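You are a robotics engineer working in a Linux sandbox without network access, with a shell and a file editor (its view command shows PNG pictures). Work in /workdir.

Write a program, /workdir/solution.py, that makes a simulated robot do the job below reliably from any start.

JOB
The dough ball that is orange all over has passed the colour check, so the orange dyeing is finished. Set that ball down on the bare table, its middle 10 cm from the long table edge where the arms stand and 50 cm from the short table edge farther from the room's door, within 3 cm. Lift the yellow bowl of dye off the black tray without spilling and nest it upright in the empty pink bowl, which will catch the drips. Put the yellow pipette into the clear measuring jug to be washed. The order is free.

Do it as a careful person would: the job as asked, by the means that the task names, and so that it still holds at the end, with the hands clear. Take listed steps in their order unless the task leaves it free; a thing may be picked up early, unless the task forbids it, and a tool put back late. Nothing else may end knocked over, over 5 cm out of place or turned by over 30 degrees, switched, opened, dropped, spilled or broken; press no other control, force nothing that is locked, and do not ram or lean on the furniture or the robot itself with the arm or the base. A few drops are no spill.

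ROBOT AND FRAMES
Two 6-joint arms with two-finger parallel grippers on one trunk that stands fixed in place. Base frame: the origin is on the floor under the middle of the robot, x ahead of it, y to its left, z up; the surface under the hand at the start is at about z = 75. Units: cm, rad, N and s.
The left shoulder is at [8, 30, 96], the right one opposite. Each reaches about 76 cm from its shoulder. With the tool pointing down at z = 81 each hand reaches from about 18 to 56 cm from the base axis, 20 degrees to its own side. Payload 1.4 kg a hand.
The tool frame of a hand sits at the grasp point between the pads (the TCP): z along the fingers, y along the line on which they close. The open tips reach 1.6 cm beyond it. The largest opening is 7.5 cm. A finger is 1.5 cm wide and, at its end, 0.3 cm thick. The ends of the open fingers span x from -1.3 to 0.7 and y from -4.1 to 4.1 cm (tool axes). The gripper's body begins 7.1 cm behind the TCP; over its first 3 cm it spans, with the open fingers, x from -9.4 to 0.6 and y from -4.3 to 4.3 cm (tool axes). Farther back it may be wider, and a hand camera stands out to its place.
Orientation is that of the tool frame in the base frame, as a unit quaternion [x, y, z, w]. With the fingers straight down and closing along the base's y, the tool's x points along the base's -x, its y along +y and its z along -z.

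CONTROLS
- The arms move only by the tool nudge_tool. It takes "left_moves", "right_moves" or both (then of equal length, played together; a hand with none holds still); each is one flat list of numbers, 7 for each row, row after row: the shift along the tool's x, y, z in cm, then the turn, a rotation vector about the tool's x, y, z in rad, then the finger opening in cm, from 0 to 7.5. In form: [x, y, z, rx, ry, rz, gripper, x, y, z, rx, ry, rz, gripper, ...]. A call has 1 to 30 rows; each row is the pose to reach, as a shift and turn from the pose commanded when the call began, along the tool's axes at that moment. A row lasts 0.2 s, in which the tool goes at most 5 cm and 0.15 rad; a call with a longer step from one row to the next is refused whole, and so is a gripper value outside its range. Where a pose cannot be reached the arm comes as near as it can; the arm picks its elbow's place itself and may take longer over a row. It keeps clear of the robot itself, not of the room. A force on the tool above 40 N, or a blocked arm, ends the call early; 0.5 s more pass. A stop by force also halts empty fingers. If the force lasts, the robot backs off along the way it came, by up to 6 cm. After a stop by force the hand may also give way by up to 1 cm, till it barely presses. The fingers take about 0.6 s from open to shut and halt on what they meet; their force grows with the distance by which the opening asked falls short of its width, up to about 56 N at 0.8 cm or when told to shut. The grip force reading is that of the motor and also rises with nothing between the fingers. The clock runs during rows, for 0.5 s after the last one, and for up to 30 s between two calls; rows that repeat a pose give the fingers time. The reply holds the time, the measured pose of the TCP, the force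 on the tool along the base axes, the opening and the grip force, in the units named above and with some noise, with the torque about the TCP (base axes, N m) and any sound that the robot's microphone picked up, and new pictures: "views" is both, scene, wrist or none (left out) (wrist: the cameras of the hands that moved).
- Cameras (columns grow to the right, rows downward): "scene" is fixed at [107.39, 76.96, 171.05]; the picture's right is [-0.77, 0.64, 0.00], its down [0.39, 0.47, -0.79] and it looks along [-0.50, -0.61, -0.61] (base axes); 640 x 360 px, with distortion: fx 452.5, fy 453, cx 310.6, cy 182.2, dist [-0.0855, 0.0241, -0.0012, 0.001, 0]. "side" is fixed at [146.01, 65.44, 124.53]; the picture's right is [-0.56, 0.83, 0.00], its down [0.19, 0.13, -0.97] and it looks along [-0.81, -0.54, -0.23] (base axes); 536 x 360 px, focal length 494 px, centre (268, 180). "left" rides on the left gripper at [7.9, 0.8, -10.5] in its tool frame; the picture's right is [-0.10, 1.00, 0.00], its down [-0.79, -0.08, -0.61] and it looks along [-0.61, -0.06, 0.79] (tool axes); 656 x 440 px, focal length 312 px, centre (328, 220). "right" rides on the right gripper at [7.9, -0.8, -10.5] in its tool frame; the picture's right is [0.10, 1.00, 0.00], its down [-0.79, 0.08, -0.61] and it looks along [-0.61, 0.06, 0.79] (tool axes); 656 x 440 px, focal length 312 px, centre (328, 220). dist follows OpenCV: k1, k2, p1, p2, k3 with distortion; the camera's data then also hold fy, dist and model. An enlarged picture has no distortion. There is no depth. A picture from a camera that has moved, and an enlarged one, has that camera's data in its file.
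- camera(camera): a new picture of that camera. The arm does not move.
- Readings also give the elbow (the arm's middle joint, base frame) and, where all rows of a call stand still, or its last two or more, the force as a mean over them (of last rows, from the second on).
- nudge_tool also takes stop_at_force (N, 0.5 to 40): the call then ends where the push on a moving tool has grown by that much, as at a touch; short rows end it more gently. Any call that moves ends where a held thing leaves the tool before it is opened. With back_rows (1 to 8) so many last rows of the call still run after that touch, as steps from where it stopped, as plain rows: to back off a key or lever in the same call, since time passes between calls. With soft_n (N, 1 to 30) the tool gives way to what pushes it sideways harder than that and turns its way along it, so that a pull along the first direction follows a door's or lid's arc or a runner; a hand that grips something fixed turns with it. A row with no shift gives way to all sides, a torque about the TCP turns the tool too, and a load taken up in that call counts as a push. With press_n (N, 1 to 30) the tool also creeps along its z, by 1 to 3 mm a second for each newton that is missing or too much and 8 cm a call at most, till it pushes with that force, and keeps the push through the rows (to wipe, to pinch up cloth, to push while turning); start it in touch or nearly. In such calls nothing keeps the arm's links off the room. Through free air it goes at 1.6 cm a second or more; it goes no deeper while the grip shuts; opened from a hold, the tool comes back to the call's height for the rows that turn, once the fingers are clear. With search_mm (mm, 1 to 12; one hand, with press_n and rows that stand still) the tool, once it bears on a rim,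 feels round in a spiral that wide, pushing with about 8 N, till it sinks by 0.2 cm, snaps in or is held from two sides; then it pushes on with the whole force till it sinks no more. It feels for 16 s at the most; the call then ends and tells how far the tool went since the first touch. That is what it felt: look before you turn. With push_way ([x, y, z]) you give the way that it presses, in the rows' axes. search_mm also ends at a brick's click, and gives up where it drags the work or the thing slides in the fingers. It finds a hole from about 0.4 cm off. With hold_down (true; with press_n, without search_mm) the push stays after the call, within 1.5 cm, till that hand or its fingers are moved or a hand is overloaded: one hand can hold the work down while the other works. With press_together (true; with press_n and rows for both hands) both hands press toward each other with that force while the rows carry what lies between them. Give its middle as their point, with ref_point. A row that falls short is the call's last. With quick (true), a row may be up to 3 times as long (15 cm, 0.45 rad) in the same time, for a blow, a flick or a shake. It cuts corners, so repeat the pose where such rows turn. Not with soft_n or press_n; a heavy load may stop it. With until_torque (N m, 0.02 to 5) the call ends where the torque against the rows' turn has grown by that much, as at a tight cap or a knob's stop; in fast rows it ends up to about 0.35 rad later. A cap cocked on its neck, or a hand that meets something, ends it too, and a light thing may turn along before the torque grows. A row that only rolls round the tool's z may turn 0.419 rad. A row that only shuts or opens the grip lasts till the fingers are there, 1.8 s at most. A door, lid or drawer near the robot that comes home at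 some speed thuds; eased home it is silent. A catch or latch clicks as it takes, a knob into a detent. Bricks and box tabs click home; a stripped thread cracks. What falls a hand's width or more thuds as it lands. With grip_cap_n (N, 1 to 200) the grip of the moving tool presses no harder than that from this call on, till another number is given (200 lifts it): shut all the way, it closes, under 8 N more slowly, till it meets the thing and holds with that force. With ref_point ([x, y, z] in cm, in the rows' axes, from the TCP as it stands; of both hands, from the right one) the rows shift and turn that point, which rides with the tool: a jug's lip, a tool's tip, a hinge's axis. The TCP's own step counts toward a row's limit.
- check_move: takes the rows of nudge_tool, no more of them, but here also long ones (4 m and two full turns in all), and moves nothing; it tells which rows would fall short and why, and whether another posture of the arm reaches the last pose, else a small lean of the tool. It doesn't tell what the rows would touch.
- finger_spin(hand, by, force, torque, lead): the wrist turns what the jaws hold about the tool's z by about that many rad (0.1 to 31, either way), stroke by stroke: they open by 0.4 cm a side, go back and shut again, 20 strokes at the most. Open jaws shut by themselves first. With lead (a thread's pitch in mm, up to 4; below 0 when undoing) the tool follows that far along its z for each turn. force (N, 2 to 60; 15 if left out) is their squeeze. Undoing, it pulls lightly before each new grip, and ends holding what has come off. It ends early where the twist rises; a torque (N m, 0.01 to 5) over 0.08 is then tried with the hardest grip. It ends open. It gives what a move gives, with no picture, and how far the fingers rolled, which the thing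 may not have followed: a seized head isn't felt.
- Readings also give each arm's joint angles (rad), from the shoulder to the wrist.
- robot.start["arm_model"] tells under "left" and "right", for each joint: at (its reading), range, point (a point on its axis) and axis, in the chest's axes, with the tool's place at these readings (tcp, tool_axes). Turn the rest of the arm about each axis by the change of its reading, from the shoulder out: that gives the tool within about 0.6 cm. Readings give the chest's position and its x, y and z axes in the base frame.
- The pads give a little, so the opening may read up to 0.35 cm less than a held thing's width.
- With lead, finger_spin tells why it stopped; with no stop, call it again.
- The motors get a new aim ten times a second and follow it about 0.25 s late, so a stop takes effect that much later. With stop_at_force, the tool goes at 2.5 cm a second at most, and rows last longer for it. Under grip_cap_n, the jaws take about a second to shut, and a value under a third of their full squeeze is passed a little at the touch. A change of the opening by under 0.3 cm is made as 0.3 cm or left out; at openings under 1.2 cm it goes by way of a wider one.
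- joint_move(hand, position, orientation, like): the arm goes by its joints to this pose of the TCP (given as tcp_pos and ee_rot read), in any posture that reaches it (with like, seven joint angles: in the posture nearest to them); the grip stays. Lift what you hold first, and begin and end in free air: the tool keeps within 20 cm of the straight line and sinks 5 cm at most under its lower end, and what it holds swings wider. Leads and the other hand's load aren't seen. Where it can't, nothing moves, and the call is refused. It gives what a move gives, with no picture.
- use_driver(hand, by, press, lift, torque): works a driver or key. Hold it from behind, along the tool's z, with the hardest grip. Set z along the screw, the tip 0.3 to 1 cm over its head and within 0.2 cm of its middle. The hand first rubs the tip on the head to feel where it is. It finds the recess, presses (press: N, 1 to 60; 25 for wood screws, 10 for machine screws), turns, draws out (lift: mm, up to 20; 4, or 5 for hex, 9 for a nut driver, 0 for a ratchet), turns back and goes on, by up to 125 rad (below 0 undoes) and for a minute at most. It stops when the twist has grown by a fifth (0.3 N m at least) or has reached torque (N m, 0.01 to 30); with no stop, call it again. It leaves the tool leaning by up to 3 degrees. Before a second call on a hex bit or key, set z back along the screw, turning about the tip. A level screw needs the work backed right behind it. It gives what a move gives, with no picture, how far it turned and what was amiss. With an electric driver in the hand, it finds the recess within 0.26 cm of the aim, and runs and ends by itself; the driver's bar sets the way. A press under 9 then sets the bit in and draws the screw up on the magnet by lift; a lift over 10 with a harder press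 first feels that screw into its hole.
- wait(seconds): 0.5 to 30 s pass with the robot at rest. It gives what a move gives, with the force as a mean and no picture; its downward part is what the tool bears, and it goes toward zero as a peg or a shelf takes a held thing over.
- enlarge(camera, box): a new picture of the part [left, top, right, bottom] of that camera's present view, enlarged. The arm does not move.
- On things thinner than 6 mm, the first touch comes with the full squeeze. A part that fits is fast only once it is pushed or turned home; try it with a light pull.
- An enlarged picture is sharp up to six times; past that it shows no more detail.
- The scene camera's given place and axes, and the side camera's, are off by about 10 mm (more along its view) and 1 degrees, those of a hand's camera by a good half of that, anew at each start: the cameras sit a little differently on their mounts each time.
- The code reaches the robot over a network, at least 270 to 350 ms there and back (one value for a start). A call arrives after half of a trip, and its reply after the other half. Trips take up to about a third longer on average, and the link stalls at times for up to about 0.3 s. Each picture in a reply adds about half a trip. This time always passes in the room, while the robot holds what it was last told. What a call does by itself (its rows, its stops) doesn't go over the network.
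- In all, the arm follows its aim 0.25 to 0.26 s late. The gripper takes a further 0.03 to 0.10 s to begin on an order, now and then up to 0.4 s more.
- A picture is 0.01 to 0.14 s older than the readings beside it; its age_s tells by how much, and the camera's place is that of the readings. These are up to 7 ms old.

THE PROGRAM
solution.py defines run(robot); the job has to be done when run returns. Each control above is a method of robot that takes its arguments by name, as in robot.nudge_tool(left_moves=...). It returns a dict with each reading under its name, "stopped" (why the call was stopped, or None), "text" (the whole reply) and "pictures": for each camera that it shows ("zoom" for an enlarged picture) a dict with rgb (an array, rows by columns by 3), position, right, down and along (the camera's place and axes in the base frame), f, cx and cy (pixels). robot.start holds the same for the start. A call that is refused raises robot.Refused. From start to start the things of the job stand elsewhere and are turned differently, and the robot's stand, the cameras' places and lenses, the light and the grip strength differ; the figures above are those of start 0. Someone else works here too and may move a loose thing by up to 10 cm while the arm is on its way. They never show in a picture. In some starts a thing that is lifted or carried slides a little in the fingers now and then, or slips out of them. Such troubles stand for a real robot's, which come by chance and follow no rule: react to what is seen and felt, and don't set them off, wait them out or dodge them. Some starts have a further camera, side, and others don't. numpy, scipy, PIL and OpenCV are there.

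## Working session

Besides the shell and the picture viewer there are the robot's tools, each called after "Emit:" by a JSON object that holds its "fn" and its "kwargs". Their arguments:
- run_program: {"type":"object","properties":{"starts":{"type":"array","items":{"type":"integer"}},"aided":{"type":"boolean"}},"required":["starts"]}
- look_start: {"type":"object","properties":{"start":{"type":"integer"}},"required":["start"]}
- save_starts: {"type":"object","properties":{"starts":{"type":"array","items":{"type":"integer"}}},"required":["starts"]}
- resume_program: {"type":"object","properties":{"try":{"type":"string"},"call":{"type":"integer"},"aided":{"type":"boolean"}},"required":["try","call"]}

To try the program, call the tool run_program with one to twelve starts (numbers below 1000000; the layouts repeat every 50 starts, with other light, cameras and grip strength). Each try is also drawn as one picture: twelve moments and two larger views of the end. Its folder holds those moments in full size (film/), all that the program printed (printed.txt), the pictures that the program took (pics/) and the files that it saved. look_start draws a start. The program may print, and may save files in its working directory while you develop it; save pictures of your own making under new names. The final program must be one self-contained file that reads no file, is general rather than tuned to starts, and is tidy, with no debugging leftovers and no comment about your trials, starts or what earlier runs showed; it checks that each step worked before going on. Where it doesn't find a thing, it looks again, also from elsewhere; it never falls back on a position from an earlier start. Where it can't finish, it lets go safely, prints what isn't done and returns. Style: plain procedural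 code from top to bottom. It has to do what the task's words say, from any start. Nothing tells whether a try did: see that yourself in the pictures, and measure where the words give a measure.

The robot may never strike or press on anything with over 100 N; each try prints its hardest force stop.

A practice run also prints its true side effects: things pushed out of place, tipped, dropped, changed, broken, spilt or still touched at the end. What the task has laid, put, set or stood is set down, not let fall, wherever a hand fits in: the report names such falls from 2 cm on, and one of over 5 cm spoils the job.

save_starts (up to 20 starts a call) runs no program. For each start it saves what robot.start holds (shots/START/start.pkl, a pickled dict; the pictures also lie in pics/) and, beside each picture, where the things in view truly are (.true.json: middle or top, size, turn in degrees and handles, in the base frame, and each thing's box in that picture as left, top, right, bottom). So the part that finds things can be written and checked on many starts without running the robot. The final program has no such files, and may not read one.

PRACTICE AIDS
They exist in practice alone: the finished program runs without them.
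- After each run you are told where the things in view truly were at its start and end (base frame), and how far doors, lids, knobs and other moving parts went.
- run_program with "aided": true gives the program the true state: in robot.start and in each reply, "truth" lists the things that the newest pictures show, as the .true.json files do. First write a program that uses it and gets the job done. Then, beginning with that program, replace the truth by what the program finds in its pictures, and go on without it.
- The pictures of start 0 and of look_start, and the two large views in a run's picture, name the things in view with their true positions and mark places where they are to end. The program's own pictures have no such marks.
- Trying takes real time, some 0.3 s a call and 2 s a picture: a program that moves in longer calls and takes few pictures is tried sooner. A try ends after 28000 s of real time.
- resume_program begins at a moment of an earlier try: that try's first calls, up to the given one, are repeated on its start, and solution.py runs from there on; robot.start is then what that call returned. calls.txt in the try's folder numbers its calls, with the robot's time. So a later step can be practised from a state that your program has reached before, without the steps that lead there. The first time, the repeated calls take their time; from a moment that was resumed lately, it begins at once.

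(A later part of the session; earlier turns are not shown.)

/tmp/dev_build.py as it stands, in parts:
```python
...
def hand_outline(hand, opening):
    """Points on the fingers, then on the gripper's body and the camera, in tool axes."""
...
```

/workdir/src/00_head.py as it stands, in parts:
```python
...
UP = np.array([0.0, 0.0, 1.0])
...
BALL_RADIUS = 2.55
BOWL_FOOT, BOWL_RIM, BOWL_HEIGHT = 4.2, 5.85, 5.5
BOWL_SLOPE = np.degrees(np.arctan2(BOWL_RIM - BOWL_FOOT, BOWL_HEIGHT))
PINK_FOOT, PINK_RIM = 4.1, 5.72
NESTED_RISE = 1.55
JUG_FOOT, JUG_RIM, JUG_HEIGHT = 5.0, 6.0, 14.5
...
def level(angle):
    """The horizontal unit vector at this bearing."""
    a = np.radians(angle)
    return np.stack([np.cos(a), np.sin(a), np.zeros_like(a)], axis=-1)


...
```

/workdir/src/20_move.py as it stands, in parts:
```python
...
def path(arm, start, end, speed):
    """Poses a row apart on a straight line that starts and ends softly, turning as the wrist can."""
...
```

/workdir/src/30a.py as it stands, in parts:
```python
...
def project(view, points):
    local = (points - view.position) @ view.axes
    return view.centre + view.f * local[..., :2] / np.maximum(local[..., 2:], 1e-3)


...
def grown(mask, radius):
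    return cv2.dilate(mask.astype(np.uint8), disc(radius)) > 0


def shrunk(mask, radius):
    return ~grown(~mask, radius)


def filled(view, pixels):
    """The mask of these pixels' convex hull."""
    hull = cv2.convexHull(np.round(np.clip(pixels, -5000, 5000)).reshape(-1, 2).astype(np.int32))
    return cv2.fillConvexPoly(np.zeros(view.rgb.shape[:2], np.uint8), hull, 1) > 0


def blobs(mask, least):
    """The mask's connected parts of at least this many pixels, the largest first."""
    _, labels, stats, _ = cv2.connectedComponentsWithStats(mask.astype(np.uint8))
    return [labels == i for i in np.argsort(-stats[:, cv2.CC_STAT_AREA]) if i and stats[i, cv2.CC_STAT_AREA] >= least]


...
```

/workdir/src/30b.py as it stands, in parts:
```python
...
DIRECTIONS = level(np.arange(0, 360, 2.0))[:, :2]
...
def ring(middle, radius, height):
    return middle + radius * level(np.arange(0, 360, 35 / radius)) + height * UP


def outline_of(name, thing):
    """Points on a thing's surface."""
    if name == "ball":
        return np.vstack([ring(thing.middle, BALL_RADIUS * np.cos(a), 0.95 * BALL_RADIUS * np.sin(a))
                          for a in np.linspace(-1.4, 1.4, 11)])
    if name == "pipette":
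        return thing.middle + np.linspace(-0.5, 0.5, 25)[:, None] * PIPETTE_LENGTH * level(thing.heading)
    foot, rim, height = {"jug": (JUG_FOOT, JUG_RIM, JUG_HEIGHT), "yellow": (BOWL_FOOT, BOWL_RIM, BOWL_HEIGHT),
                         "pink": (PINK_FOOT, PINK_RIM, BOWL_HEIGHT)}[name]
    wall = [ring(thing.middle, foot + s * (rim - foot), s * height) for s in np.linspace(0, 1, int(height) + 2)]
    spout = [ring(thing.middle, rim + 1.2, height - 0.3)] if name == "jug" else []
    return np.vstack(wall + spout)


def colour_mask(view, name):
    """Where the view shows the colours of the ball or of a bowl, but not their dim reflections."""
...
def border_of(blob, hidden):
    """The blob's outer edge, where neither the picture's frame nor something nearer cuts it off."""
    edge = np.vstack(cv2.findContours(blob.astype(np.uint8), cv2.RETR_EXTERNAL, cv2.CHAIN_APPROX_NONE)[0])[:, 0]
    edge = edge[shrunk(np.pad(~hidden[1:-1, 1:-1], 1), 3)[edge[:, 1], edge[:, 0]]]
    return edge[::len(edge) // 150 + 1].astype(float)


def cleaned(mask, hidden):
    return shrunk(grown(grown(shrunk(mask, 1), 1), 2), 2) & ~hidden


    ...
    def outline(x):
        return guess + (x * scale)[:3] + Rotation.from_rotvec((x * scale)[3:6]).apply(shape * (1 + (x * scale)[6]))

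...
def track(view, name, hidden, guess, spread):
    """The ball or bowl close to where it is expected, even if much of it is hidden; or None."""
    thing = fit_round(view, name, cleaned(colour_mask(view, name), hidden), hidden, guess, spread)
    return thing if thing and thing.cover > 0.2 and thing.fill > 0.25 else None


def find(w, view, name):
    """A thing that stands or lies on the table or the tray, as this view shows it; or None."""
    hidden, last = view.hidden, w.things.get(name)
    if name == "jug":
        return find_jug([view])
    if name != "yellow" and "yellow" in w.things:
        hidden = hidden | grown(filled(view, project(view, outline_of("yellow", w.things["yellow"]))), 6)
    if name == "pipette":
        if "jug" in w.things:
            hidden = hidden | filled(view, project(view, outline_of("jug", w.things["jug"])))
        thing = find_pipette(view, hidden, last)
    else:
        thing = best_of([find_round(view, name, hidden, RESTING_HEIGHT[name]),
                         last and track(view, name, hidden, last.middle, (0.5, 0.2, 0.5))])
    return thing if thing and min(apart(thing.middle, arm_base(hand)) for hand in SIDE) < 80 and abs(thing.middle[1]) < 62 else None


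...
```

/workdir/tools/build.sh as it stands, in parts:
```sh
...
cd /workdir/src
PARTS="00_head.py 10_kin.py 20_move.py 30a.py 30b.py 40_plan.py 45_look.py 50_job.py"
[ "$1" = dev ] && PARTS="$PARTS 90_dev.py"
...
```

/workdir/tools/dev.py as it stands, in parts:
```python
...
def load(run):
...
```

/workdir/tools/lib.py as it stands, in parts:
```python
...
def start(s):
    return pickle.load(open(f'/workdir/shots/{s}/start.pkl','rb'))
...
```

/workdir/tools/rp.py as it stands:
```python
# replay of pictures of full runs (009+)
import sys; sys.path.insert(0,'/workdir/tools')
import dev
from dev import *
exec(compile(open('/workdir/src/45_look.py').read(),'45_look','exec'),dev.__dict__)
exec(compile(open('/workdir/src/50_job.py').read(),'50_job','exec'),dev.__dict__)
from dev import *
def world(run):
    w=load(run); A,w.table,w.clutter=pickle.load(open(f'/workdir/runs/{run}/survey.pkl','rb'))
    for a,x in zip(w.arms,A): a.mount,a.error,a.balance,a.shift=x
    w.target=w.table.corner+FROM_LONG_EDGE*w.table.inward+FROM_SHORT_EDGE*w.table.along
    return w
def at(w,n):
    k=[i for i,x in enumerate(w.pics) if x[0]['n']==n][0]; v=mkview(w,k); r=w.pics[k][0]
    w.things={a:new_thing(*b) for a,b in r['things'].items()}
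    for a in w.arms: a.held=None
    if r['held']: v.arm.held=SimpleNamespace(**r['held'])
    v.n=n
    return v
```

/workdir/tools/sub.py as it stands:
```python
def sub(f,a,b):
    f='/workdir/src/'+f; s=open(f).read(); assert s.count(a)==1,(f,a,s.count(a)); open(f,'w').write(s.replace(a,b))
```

View /workdir/out/a.png

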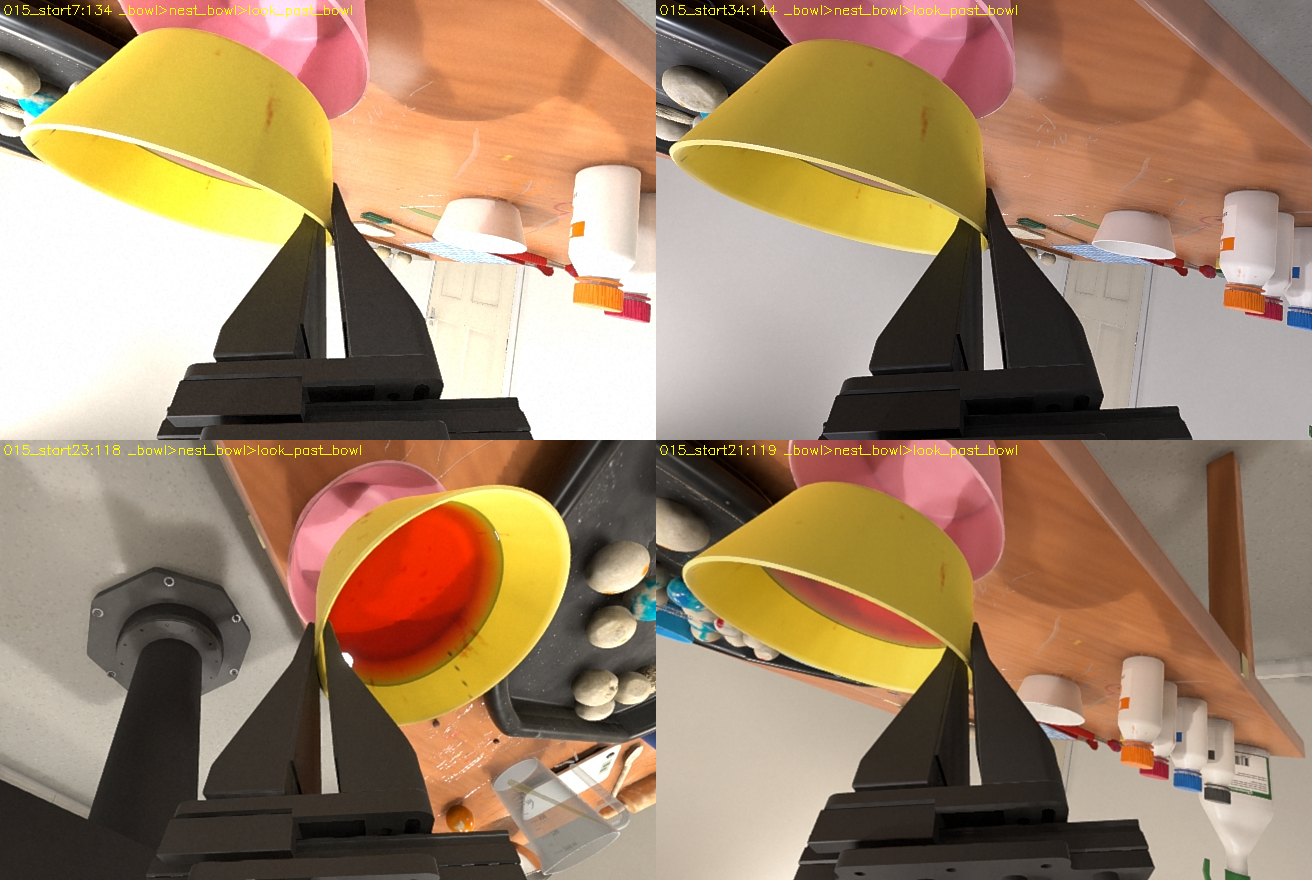

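```bash
cd /workdir; cat > /tmp/t.py <<'E'
import sys,glob; sys.path.insert(0,'/workdir/tools')
from rp import *
ims=[]
for run in ['015_start34','015_start7','015_start6','013_start30']:
    w=world(run); V=[at(w,r[0]['n']) for r in w.pics if r[0]['chain'].endswith('look_past_bowl')]
    a=(V[0].rgb*255).astype(np.uint8).copy(); e=cv2.Canny((V[1].rgb*255).astype(np.uint8),40,80)>0
    a[e&grown(colour_mask(V[1],'yellow'),5)]=(255,0,0)
    v=V[1]; h=v.arm.held
    for p in project(v,v.tcp+h.outline@v.frame.T): cv2.circle(a,tuple(int(x) for x in p),1,(0,0,255),-1)
    ims.append(a)
cv2.imwrite('/workdir/out/a.png',np.vstack([np.hstack(ims[:2]),np.hstack(ims[2:])])[...,::-1])
E
python3 /tmp/t.py
```

```text
(no output)
```

View /workdir/out/a.png

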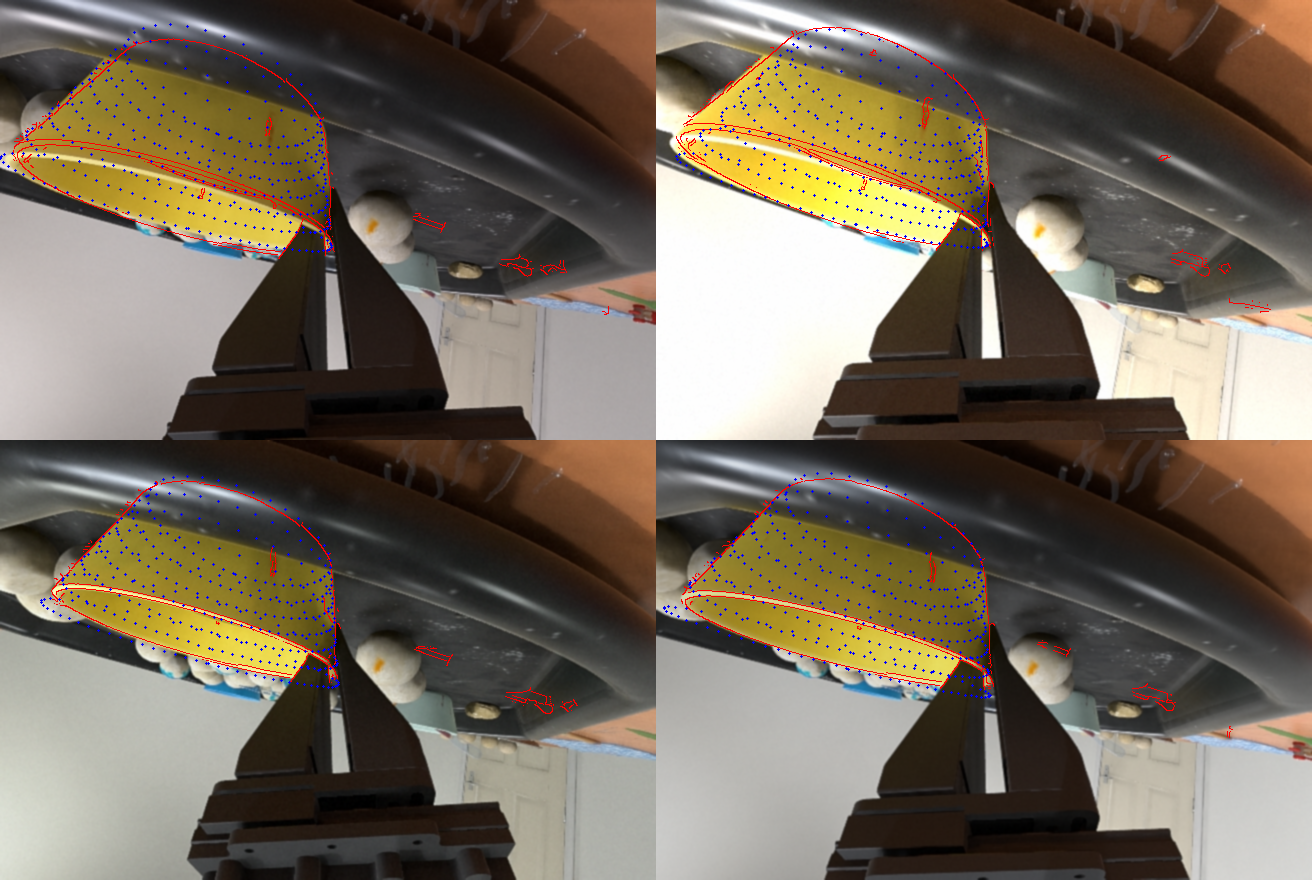

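```bash
cd /workdir; python3 - <<'E'
import pickle,glob
ks=set()
for f in glob.glob('runs/*/start.pkl')+glob.glob('shots/*/start.pkl'):
    s=pickle.load(open(f,'rb'))
    for c in ('left','right'): p=s['pictures'][c]; ks.add((c,tuple(sorted(k for k in p)),p['rgb'].shape))
print(ks)
r=pickle.load(open('runs/015_start7/log.pkl','rb'))
print([t for t in r[-8]['truth'] if t['name']=='plastic bowl'])
E
cat > /tmp/shape.py <<'E'
import sys,glob; sys.path.insert(0,'/workdir/tools')
from rp import *
D=[]
for d in sorted(glob.glob('/workdir/runs/01[235]_*')):
    run=d.split('/')[-1]; w=world(run)
    for r in w.pics:
        if r[0]['chain'].endswith('nest_bowl>look_past_bowl'):
            view=at(w,r[0]['n']); held=view.arm.held
            T=[t for t in r[0]['truth'] if t['name']=='plastic bowl' and t['size'][0]>11.75 and t['centre'][1]<55][0]
            P=[t for t in r[0]['truth'] if t['name']=='plastic bowl' and t['size'][0]<11.75 and t['centre'][1]<55][0]
            view.raw=r[2]['rgb']; view.T=T; view.P=P; view.run=run; view.held=held; view.balance=view.arm.balance; view.things=dict(w.things); view.arm=SimpleNamespace(hand='left')
            del view.all, view.truth
            D.append(view)
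pickle.dump(D,open('/tmp/held.pkl','wb')); print(len(D))
ims=[]
for v in [D[i] for i in (1,4,9,20,25,30)]:
    a=v.raw.copy(); m=cleaned(colour_mask(v,'yellow'),v.hidden); b=border_of(blobs(m,100)[0],v.hidden)
    for p in b: cv2.circle(a,tuple(int(x) for x in p),1,(0,0,255),-1)
    ims.append(a)
cv2.imwrite('/workdir/out/a.png',np.vstack([np.hstack(ims[:2]),np.hstack(ims[2:4]),np.hstack(ims[4:])])[...,::-1])
E
python3 /tmp/shape.py
```

```text
{('right', ('age_s', 'along', 'cx', 'cy', 'down', 'f', 'position', 'rgb', 'right'), (440, 656, 3)), ('left', ('age_s', 'along', 'cx', 'cy', 'down', 'f', 'position', 'rgb', 'right'), (440, 656, 3))}
[{'name': 'plastic bowl', 'centre': [71.0, 9.0, 78.0], 'size': [11.9, 11.7, 5.5], 'yaw': 90.0, 'tilt': 0, 'foot_top_z': [75.3, 80.8]}, {'name': 'plastic bowl', 'centre': [51.1, 36.1, 77.7], 'size': [11.6, 11.4, 5.5], 'yaw': 87.0, 'tilt': 0, 'foot_top_z': [75.0, 80.5]}]
42
```

View /workdir/out/a.png

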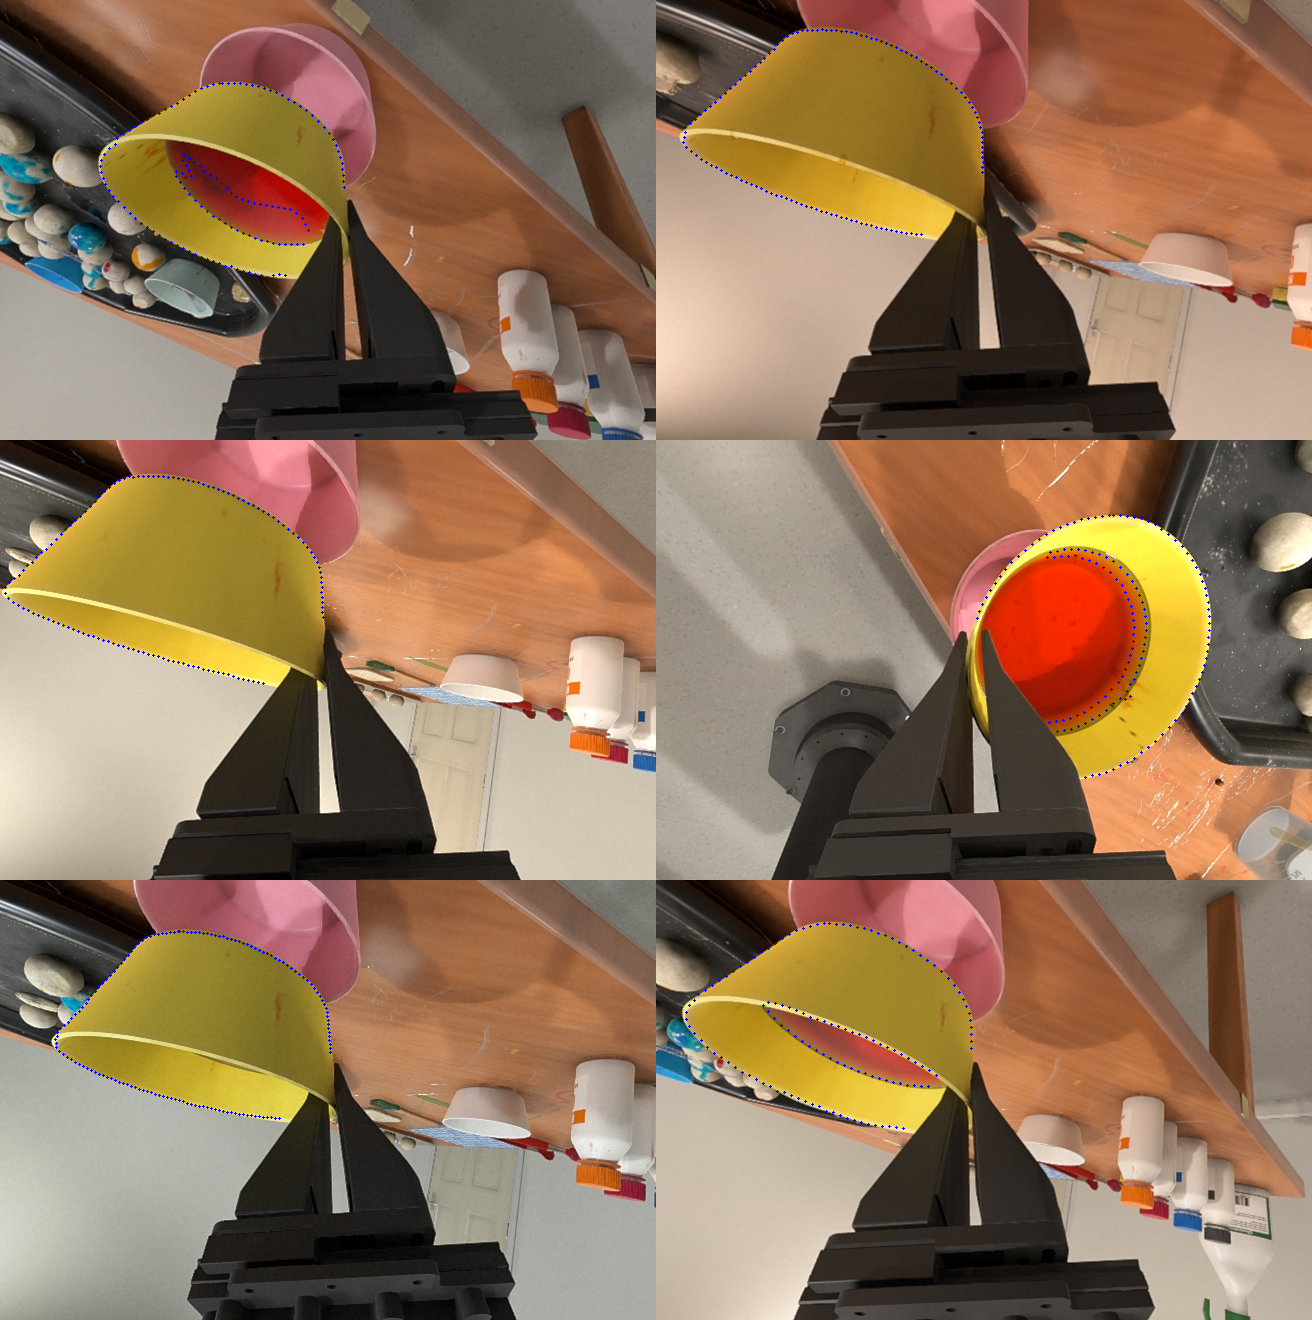

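```bash
cd /workdir; cat > /tmp/shape2.py <<'E'
import sys,glob; sys.path.insert(0,'/workdir/tools')
from rp import *
D=pickle.load(open('/tmp/held.pkl','rb'))
for v in D:
    m=cleaned(colour_mask(v,'yellow'),v.hidden); bl=blobs(m,100); big=np.any([b for b in bl if b.sum()>.1*bl[0].sum()],axis=0); b=border_of(big,v.hidden)
    hull=filled(v,np.argwhere(big)[:,::-1]); v.b=b[~shrunk(hull,3)[b[:,1].astype(int),b[:,0].astype(int)]]
A=level(np.arange(0,360,4.0))
def shape(p):
    foot,bev,rim,lip,H=p
    return np.vstack([(foot-bev)*A,(foot+bev*.3)*A+bev*UP,rim*A+(H-lip)*UP,(rim-0.03)*A+H*UP])
def res(v,x,S):
    R=Rotation.from_rotvec([x[3],x[4],0]); pts=np.array(v.T['centre'])+x[:3]+R.apply(S-2.75*UP)
    return ((v.b@DIRECTIONS.T-(project(v,pts)@DIRECTIONS.T).max(0)).max(1)+0.5)
def fit(v,S,x0):
    return least_squares(lambda x:np.concatenate([res(v,x,S),x[:3]/1.0,x[3:]/.2]),x0,loss='soft_l1',f_scale=1.0,x_scale=[1,1,1,.1,.1])
X=[np.zeros(5) for v in D]
def total(p,show=False):
    S=shape(p); c=0; E=[]
    for i,v in enumerate(D):
        f=fit(v,S,X[i]); X[i]=f.x; c+=f.cost; t=np.degrees(np.hypot(*f.x[3:])); E.append([t-v.T['tilt'],*f.x[:3]])
        if show: print(v.run,len(v.b),'rms %.2f'%np.sqrt(np.mean(res(v,f.x,S)**2)),f.x[:3].round(2),np.degrees(f.x[3:]).round(1),'|%.1f| T%d'%(t,v.T['tilt']))
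    E=np.array(E); print(np.round(p,2),'cost %.0f'%c,'mean',E.mean(0).round(2),'sd',E.std(0).round(2),flush=True)
    return c
for p in [(4.2,0,5.85,0,5.5),(4.2,0.2,5.88,0.15,5.5),(4.0,0.2,5.88,0.15,5.5),(4.4,0.2,5.88,0.15,5.5),(4.4,0.5,5.88,0.15,5.5),(4.6,0.2,5.88,0.15,5.5),(4.2,0.5,5.88,0.15,5.5)]: total(p)
E
time python3 /tmp/shape2.py
```

```text
[4.2  0.   5.85 0.   5.5 ] cost 4602 mean [ 0.38 -0.08 -0.1   0.15] sd [2.36 0.32 0.13 0.36]
[4.2  0.2  5.88 0.15 5.5 ] cost 3416 mean [-0.29 -0.05 -0.07  0.1 ] sd [2.23 0.25 0.11 0.27]
[4.   0.2  5.88 0.15 5.5 ] cost 4601 mean [ 0.32 -0.32 -0.02  0.14] sd [2.48 0.32 0.11 0.28]
[4.4  0.2  5.88 0.15 5.5 ] cost 2991 mean [-0.76  0.24 -0.12  0.03] sd [1.89 0.19 0.12 0.27]
[4.4  0.5  5.88 0.15 5.5 ] cost 1519 mean [-0.57  0.29 -0.1  -0.08] sd [0.81 0.13 0.11 0.18]
[4.6  0.2  5.88 0.15 5.5 ] cost 3199 mean [-0.73  0.58 -0.17 -0.05] sd [1.61 0.13 0.14 0.28]
[4.2  0.5  5.88 0.15 5.5 ] cost 2322 mean [-0.23  0.04 -0.06 -0.05] sd [1.18 0.17 0.11 0.17]
real	0m5.153s
user	0m5.113s
sys	0m0.263s
```

```bash
cd /workdir; sed -i '$d' /tmp/shape2.py; cat >> /tmp/shape2.py <<'E'
from scipy.optimize import minimize
import io,contextlib
def shape(p):
    foot,bev,side,lip,ell=p; rim=5.88; H=5.5
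    return np.vstack([(foot-side)*A,(foot-.25*side+bev*.3*.3)*A+.3*bev*UP,(foot+bev*.3)*A+bev*UP,rim*A+(H-lip)*UP,(rim-0.03)*A+H*UP])*[1-ell/100,1+ell/100,1]
def q(p):
    with contextlib.redirect_stdout(io.StringIO()): return total(p)
r=minimize(q,[4.35,.6,.5,.15,.01],method='Nelder-Mead',options=dict(maxfev=150,initial_simplex=np.array([4.35,.6,.5,.15,.0])+np.vstack([np.zeros(5),np.diag([.1,.2,.2,.1,.8])])))
total(r.x,True)
E
time python3 /tmp/shape2.py
```

```text
012_start13 70 rms 0.70 [ 0.36 -0.26 -0.31] [-1.2 -1.7] |2.1| T1
012_start14 83 rms 0.73 [-0.   -0.06 -0.13] [-7.3  3.6] |8.1| T9
012_start15 69 rms 0.85 [ 0.38 -0.07 -0.38] [-0.1 -1.8] |1.8| T1
012_start16 64 rms 0.79 [ 0.23 -0.01 -0.18] [-1.4  0.3] |1.5| T0
012_start18 124 rms 0.61 [ 0.28 -0.07  0.06] [-3.4 -5.1] |6.1| T5
012_start18 125 rms 0.68 [ 0.25 -0.12  0.02] [-2.9 -4.9] |5.7| T5
012_start19 83 rms 0.73 [ 0.15 -0.07 -0.36] [-1.8 -2.5] |3.1| T2
012_start2 72 rms 0.69 [-0.06 -0.26 -0.22] [-1.7 -0.7] |1.9| T2
012_start22 126 rms 0.85 [ 0.28 -0.31 -0.33] [-3.3  4.8] |5.9| T7
012_start25 130 rms 0.56 [ 0.19 -0.29 -0.46] [-0.4 -1.9] |2.0| T1
012_start26 71 rms 1.00 [ 0.23 -0.14 -0.09] [-2.3 -0.8] |2.5| T2
012_start34 130 rms 0.65 [ 0.28 -0.09 -0.12] [-0.3 -4.1] |4.2| T3
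012_start7 130 rms 0.74 [ 0.04 -0.02 -0.04] [-0.1 -0.1] |0.1| T1
013_start14 69 rms 0.72 [ 0.04 -0.04 -0.07] [-2.6 -2.1] |3.4| T2
013_start15 67 rms 1.06 [ 0.26 -0.01 -0.28] [-1.2 -0.3] |1.3| T1
013_start17 136 rms 0.61 [ 0.15 -0.12 -0.3 ] [-1.3 -2.9] |3.1| T3
013_start18 124 rms 0.63 [ 0.33 -0.08 -0.  ] [-4.3 -4.9] |6.5| T5
013_start18 123 rms 0.55 [ 0.34 -0.11 -0.06] [-4.  -4.6] |6.1| T5
013_start19 81 rms 0.66 [ 0.18 -0.12 -0.39] [-1.1 -2.7] |3.0| T2
013_start22 119 rms 0.55 [ 0.39 -0.32 -0.39] [-0.6 -5.3] |5.3| T4
013_start25 72 rms 0.57 [ 0.36  0.03 -0.25] [-0.7  0.1] |0.7| T1
013_start30 125 rms 0.58 [ 0.33  0.11 -0.24] [-1.9 -4.1] |4.6| T3
013_start30 124 rms 0.48 [ 0.32  0.06 -0.24] [-2.  -3.8] |4.3| T3
013_start34 129 rms 0.51 [ 0.19 -0.13 -0.17] [-0.9 -5.8] |5.9| T5
013_start5 131 rms 0.79 [ 0.15 -0.34 -0.18] [-2.2 -1.2] |2.5| T1
013_start6 144 rms 0.51 [ 0.28 -0.16 -0.44] [-2.9 -4. ] |5.0| T4
013_start7 123 rms 0.79 [-0.03 -0.04  0.1 ] [-3. -6.] |6.7| T6
015_start18 123 rms 0.60 [ 0.27 -0.18 -0.08] [-2.3 -3.4] |4.1| T3
015_start18 123 rms 0.44 [ 0.39 -0.09 -0.13] [-2.4 -3.1] |3.9| T2
015_start20 92 rms 0.50 [ 0.17 -0.03 -0.2 ] [-0.9 -1.1] |1.5| T1
015_start21 83 rms 0.74 [ 0.16  0.06 -0.21] [-0.5 -2.8] |2.8| T1
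015_start23 71 rms 0.76 [ 0.32 -0.09 -0.24] [ 2.1 -0.9] |2.3| T3
015_start24 123 rms 0.55 [ 0.09 -0.11 -0.23] [-0.1 -2.5] |2.5| T2
015_start25 72 rms 0.61 [ 0.46  0.08 -0.06] [0.6 0.4] |0.7| T1
015_start25 71 rms 0.63 [ 0.44  0.12 -0.13] [ 0.5 -0.2] |0.5| T1
015_start27 74 rms 0.90 [ 0.3  -0.17 -0.34] [-1.4 -0.1] |1.4| T1
015_start28 74 rms 0.59 [ 0.21 -0.11 -0.15] [-2.6 -0.3] |2.6| T3
015_start29 80 rms 0.83 [ 0.04 -0.11 -0.16] [-1.9 -1. ] |2.2| T2
015_start34 127 rms 0.55 [ 0.16 -0.09 -0.12] [ 0.4 -7.4] |7.4| T6
015_start6 145 rms 0.56 [ 0.3  -0.15 -0.33] [-1.1 -2.7] |2.9| T2
015_start6 144 rms 0.57 [ 0.21 -0.13 -0.29] [-1.2 -2.2] |2.5| T1
015_start7 89 rms 0.63 [0.02 0.06 0.04] [ 1.8 -5.5] |5.8| T6
[ 4.35  0.86  2.59  0.05 -0.35] cost 730 mean [ 0.65  0.23 -0.1  -0.19] sd [0.79 0.13 0.11 0.14]
real	1m6.965s
user	1m6.690s
sys	0m0.220s
```

```bash
cd /workdir; python3 - <<'E'
s=open('/tmp/shape2.py').read()
s=s[:s.index('def shape(p):\n    foot,bev,side')]+'''
def shape(p):
    r0,r1,r2,h2,H=p; rim=5.88
    return np.vstack([r0*A,r1*A+.3*h2*UP,r2*A+h2*UP,rim*A+H*UP])
def q(p):
    with contextlib.redirect_stdout(io.StringIO()): return total(p)
for p in [(3.2,4.0,4.62,.9,5.5),(3.0,3.85,4.62,.9,5.5),(3.4,4.1,4.62,.9,5.5),(3.4,4.1,4.58,.8,5.4),(3.5,4.1,4.55,.8,5.45),(3.5,4.2,4.65,1,5.45),(3.7,4.2,4.6,.9,5.4),(3.7,4.2,4.55,.7,5.3)]: total(p)
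p=(3.4,4.1,4.62,.9,5.5); total(p)
for v,x in zip(D,X):
    R=Rotation.from_rotvec([x[3],x[4],0]); c=np.array(v.T['centre'])+x[:3]; ax=R.apply(UP)
    tips=v.tcp+hand_outline('left',.4)[:6]@v.frame.T; d=2.75-(tips-c)@ax
    print(v.run[:3]+v.run[9:],'%.1f/%.1f'%(d.min(),d.max()),end='  ')
'''
open('/tmp/shape3.py','w').write(s)
E
python3 /tmp/shape3.py; cat tools/t_reg.py
```

```text
[3.2  4.   4.62 0.9  5.5 ] cost 1197 mean [ 0.52  0.22 -0.09 -0.19] sd [0.73 0.13 0.11 0.15]
[3.   3.85 4.62 0.9  5.5 ] cost 806 mean [ 0.93  0.25 -0.1  -0.23] sd [0.87 0.12 0.11 0.14]
[3.4  4.1  4.62 0.9  5.5 ] cost 1509 mean [ 0.1   0.19 -0.09 -0.15] sd [0.89 0.13 0.11 0.17]
[3.4  4.1  4.58 0.8  5.4 ] cost 1436 mean [ 0.31  0.15 -0.08 -0.06] sd [0.85 0.14 0.11 0.16]
[3.5  4.1  4.55 0.8  5.45] cost 1709 mean [-0.05  0.11 -0.08 -0.06] sd [1.07 0.15 0.11 0.18]
[3.5  4.2  4.65 1.   5.45] cost 1676 mean [ 0.02  0.15 -0.08 -0.08] sd [1.01 0.14 0.11 0.18]
[3.7 4.2 4.6 0.9 5.4] cost 1736 mean [-0.03  0.1  -0.07 -0.01] sd [1.12 0.15 0.11 0.18]
[3.7  4.2  4.55 0.7  5.3 ] cost 1585 mean [ 0.07  0.09 -0.07  0.08] sd [1.03 0.15 0.11 0.17]
[3.4  4.1  4.62 0.9  5.5 ] cost 1509 mean [ 0.08  0.19 -0.09 -0.14] sd [0.9  0.14 0.11 0.18]
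01213 1.9/2.6  01214 1.2/1.9  01215 0.2/0.9  01216 2.8/3.0  01218 1.2/2.4  01218 1.2/2.5  01219 1.7/2.2  0122 1.6/1.9  01222 -0.6/0.9  01225 1.2/2.5  01226 1.8/2.0  01234 1.1/2.3  0127 1.3/2.6  01314 1.5/2.0  01315 1.7/2.0  01317 1.6/2.6  01318 1.1/2.4  01318 1.2/2.5  01319 1.5/2.0  01322 1.3/2.5  01325 1.4/2.2  01330 1.3/2.5  01330 1.3/2.6  01334 1.3/2.4  0135 1.1/2.4  0136 1.2/2.4  0137 1.4/2.7  01518 1.7/2.9  01518 1.7/2.9  01520 1.7/2.7  01521 1.2/2.2  01523 1.5/1.8  01524 1.4/2.7  01525 1.2/2.1  01525 1.2/2.0  01527 1.1/1.4  01528 1.4/1.9  01529 1.8/2.0  01534 1.2/2.4  0156 1.1/2.4  0156 1.1/2.4  0157 1.3/2.5  import sys; sys.path.insert(0,'/workdir/tools')
from rp import *
runs=sorted(os.path.basename(x) for a in sys.argv[1:] for x in glob.glob('/workdir/runs/%s*'%a))
for run in runs:
    w=world(run); out=[]; T={}; n=0; seen=set()
    for r,c,p,f in w.pics:
        T.update(true_things(r.get('truth',[])))
        ch=r['chain']
        if ch.startswith('survey') or r['held']: continue
        name='pipette' if 'handle_pipette' in ch and 'jug' not in ch else 'ball' if 'ball' in ch else 'yellow' if 'handle_bowl>close_in' in ch else None
        if not name or name not in r['things']: continue
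        v=at(w,r['n']); t=find(w,v,name); n+=1
        if n>16: break
        e=t and apart(t.middle,T[name].middle)
        out.append('%d%s:%s'%(r['n'],name[0],'%.2f/%.1f'%(t.score,e) if t else 'NONE'))
    print(run[4:],' '.join(out),flush=True)
```

```bash
cd /workdir; cat > /tmp/tb.py <<'E'
import sys,glob; sys.path.insert(0,'/workdir/tools')
from rp import *
E={}
for d in sorted(glob.glob('/workdir/runs/01[235]_*')):
    run=d.split('/')[-1]; w=world(run); T={}
    for r,c,p,f in w.pics:
        ch=r['chain']
        for t in r.get('truth',[]):
            if t['name']=='plastic bowl' and t['centre'][1]<55: T['yellow' if t['size'][0]>11.75 else 'pink']=t
        if ch=='handle_bowl>look_for>see' or ch=='handle_bowl>close_in>see' or ch.endswith('nest_bowl>look_past_bowl'):
            v=at(w,r['n'])
            for name in ('yellow','pink'):
                if name=='yellow' and r['held']: 
                    u=track(v,"yellow",v.hidden,v.tcp+v.frame@v.arm.held.middle,(0.6,0.8,6.0))
                    if u: E.setdefault('held',[]).append([*(u.middle+2.75*u.axis-T[name]['centre']),np.degrees(np.arccos(u.axis[2]))-T[name]['tilt'],u.cover])
                    else: print(run,r['n'],'none')
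                    if u: v.hidden|=grown(u.silhouette,8)
                    continue
                if name=='pink' and 'close_in' in ch: continue
                u=find(w,v,name)
                if u: E.setdefault(name+' '+ch,[]).append([*(u.middle+2.75*UP-T[name]['centre']),0,u.cover])
for k,e in E.items():
    e=np.array(e); print(k,len(e),'mean',e.mean(0),'sd',e.std(0),'max',np.abs(e[:,:4]).max(0),e[:,4].min().round(2))
E
python3 /tmp/tb.py; cat > /tmp/e.py <<'E'
import sys; sys.path.insert(0,'/workdir/tools')
from sub import sub
sub('00_head.py','''BOWL_FOOT, BOWL_RIM, BOWL_HEIGHT = 4.2, 5.85, 5.5
BOWL_SLOPE = np.degrees(np.arctan2(BOWL_RIM - BOWL_FOOT, BOWL_HEIGHT))
PINK_FOOT, PINK_RIM = 4.1, 5.72
''','''BOWL_RIM, PINK_RIM, BOWL_HEIGHT, BOWL_SLOPE = 5.88, 5.73, 5.5, 15.3
BOWL_PROFILE = [(0.0, 0.52), (0.3, 0.665), (0.9, 0.786), (2.05, 0.839), (3.2, 0.893), (4.35, 0.946), (5.5, 1.0)]
''')
sub('30b.py','''    foot, rim, height = {"jug": (JUG_FOOT, JUG_RIM, JUG_HEIGHT), "yellow": (BOWL_FOOT, BOWL_RIM, BOWL_HEIGHT),
                         "pink": (PINK_FOOT, PINK_RIM, BOWL_HEIGHT)}[name]
    wall = [ring(thing.middle, foot + s * (rim - foot), s * height) for s in np.linspace(0, 1, int(height) + 2)]
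    spout = [ring(thing.middle, rim + 1.2, height - 0.3)] if name == "jug" else []
    return np.vstack(wall + spout)
''','''    if name == "jug":
        wall = [ring(thing.middle, JUG_FOOT + s * (JUG_RIM - JUG_FOOT), s * JUG_HEIGHT) for s in np.linspace(0, 1, 16)]
        return np.vstack(wall + [ring(thing.middle, JUG_RIM + 1.2, JUG_HEIGHT - 0.3)])
    rim = BOWL_RIM if name == "yellow" else PINK_RIM
    return np.vstack([ring(thing.middle, share * rim, height) for height, share in BOWL_PROFILE])
''')
E
python3 /tmp/e.py; python3 /tmp/tb.py
```

```text
yellow handle_bowl>look_for>see 73 mean [-0.14  0.   -0.11  0.    0.73] sd [0.36 0.36 0.27 0.   0.26] max [1.15 1.63 0.94 0.  ] 0.22
pink handle_bowl>look_for>see 44 mean [-0.05 -0.06 -0.04  0.    0.88] sd [0.15 0.14 0.1  0.   0.26] max [0.32 0.39 0.34 0.  ] 0.22
yellow handle_bowl>close_in>see 74 mean [ 0.03 -0.19  0.09  0.    0.76] sd [0.19 0.19 0.15 0.   0.17] max [0.42 0.57 0.42 0.  ] 0.33
held 42 mean [-0.12 -0.09  0.19  0.2   0.54] sd [0.27 0.12 0.32 2.44 0.14] max [0.7  0.35 0.77 5.41] 0.39
pink handle_bowl>nest_bowl>look_past_bowl 42 mean [ 0.09 -0.08 -0.05  0.    0.45] sd [0.15 0.15 0.09 0.   0.13] max [0.46 0.36 0.32 0.  ] 0.28
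yellow handle_bowl>look_for>see 75 mean [-0.15  0.01 -0.12  0.    0.75] sd [0.34 0.37 0.28 0.   0.27] max [1.19 1.8  0.98 0.  ] 0.22
pink handle_bowl>look_for>see 43 mean [-0.05 -0.06 -0.06  0.    0.89] sd [0.15 0.13 0.1  0.   0.24] max [0.3  0.39 0.34 0.  ] 0.22
yellow handle_bowl>close_in>see 74 mean [ 0.14 -0.2   0.03  0.    0.84] sd [0.18 0.17 0.14 0.   0.13] max [0.49 0.55 0.36 0.  ] 0.5
held 42 mean [ 0.23 -0.09 -0.21  0.55  0.68] sd [0.13 0.11 0.13 0.8  0.09] max [0.5  0.34 0.48 2.04] 0.5
pink handle_bowl>nest_bowl>look_past_bowl 42 mean [ 0.19 -0.09 -0.06  0.    0.44] sd [0.16 0.15 0.1  0.   0.13] max [0.51 0.37 0.33 0.  ] 0.28
```

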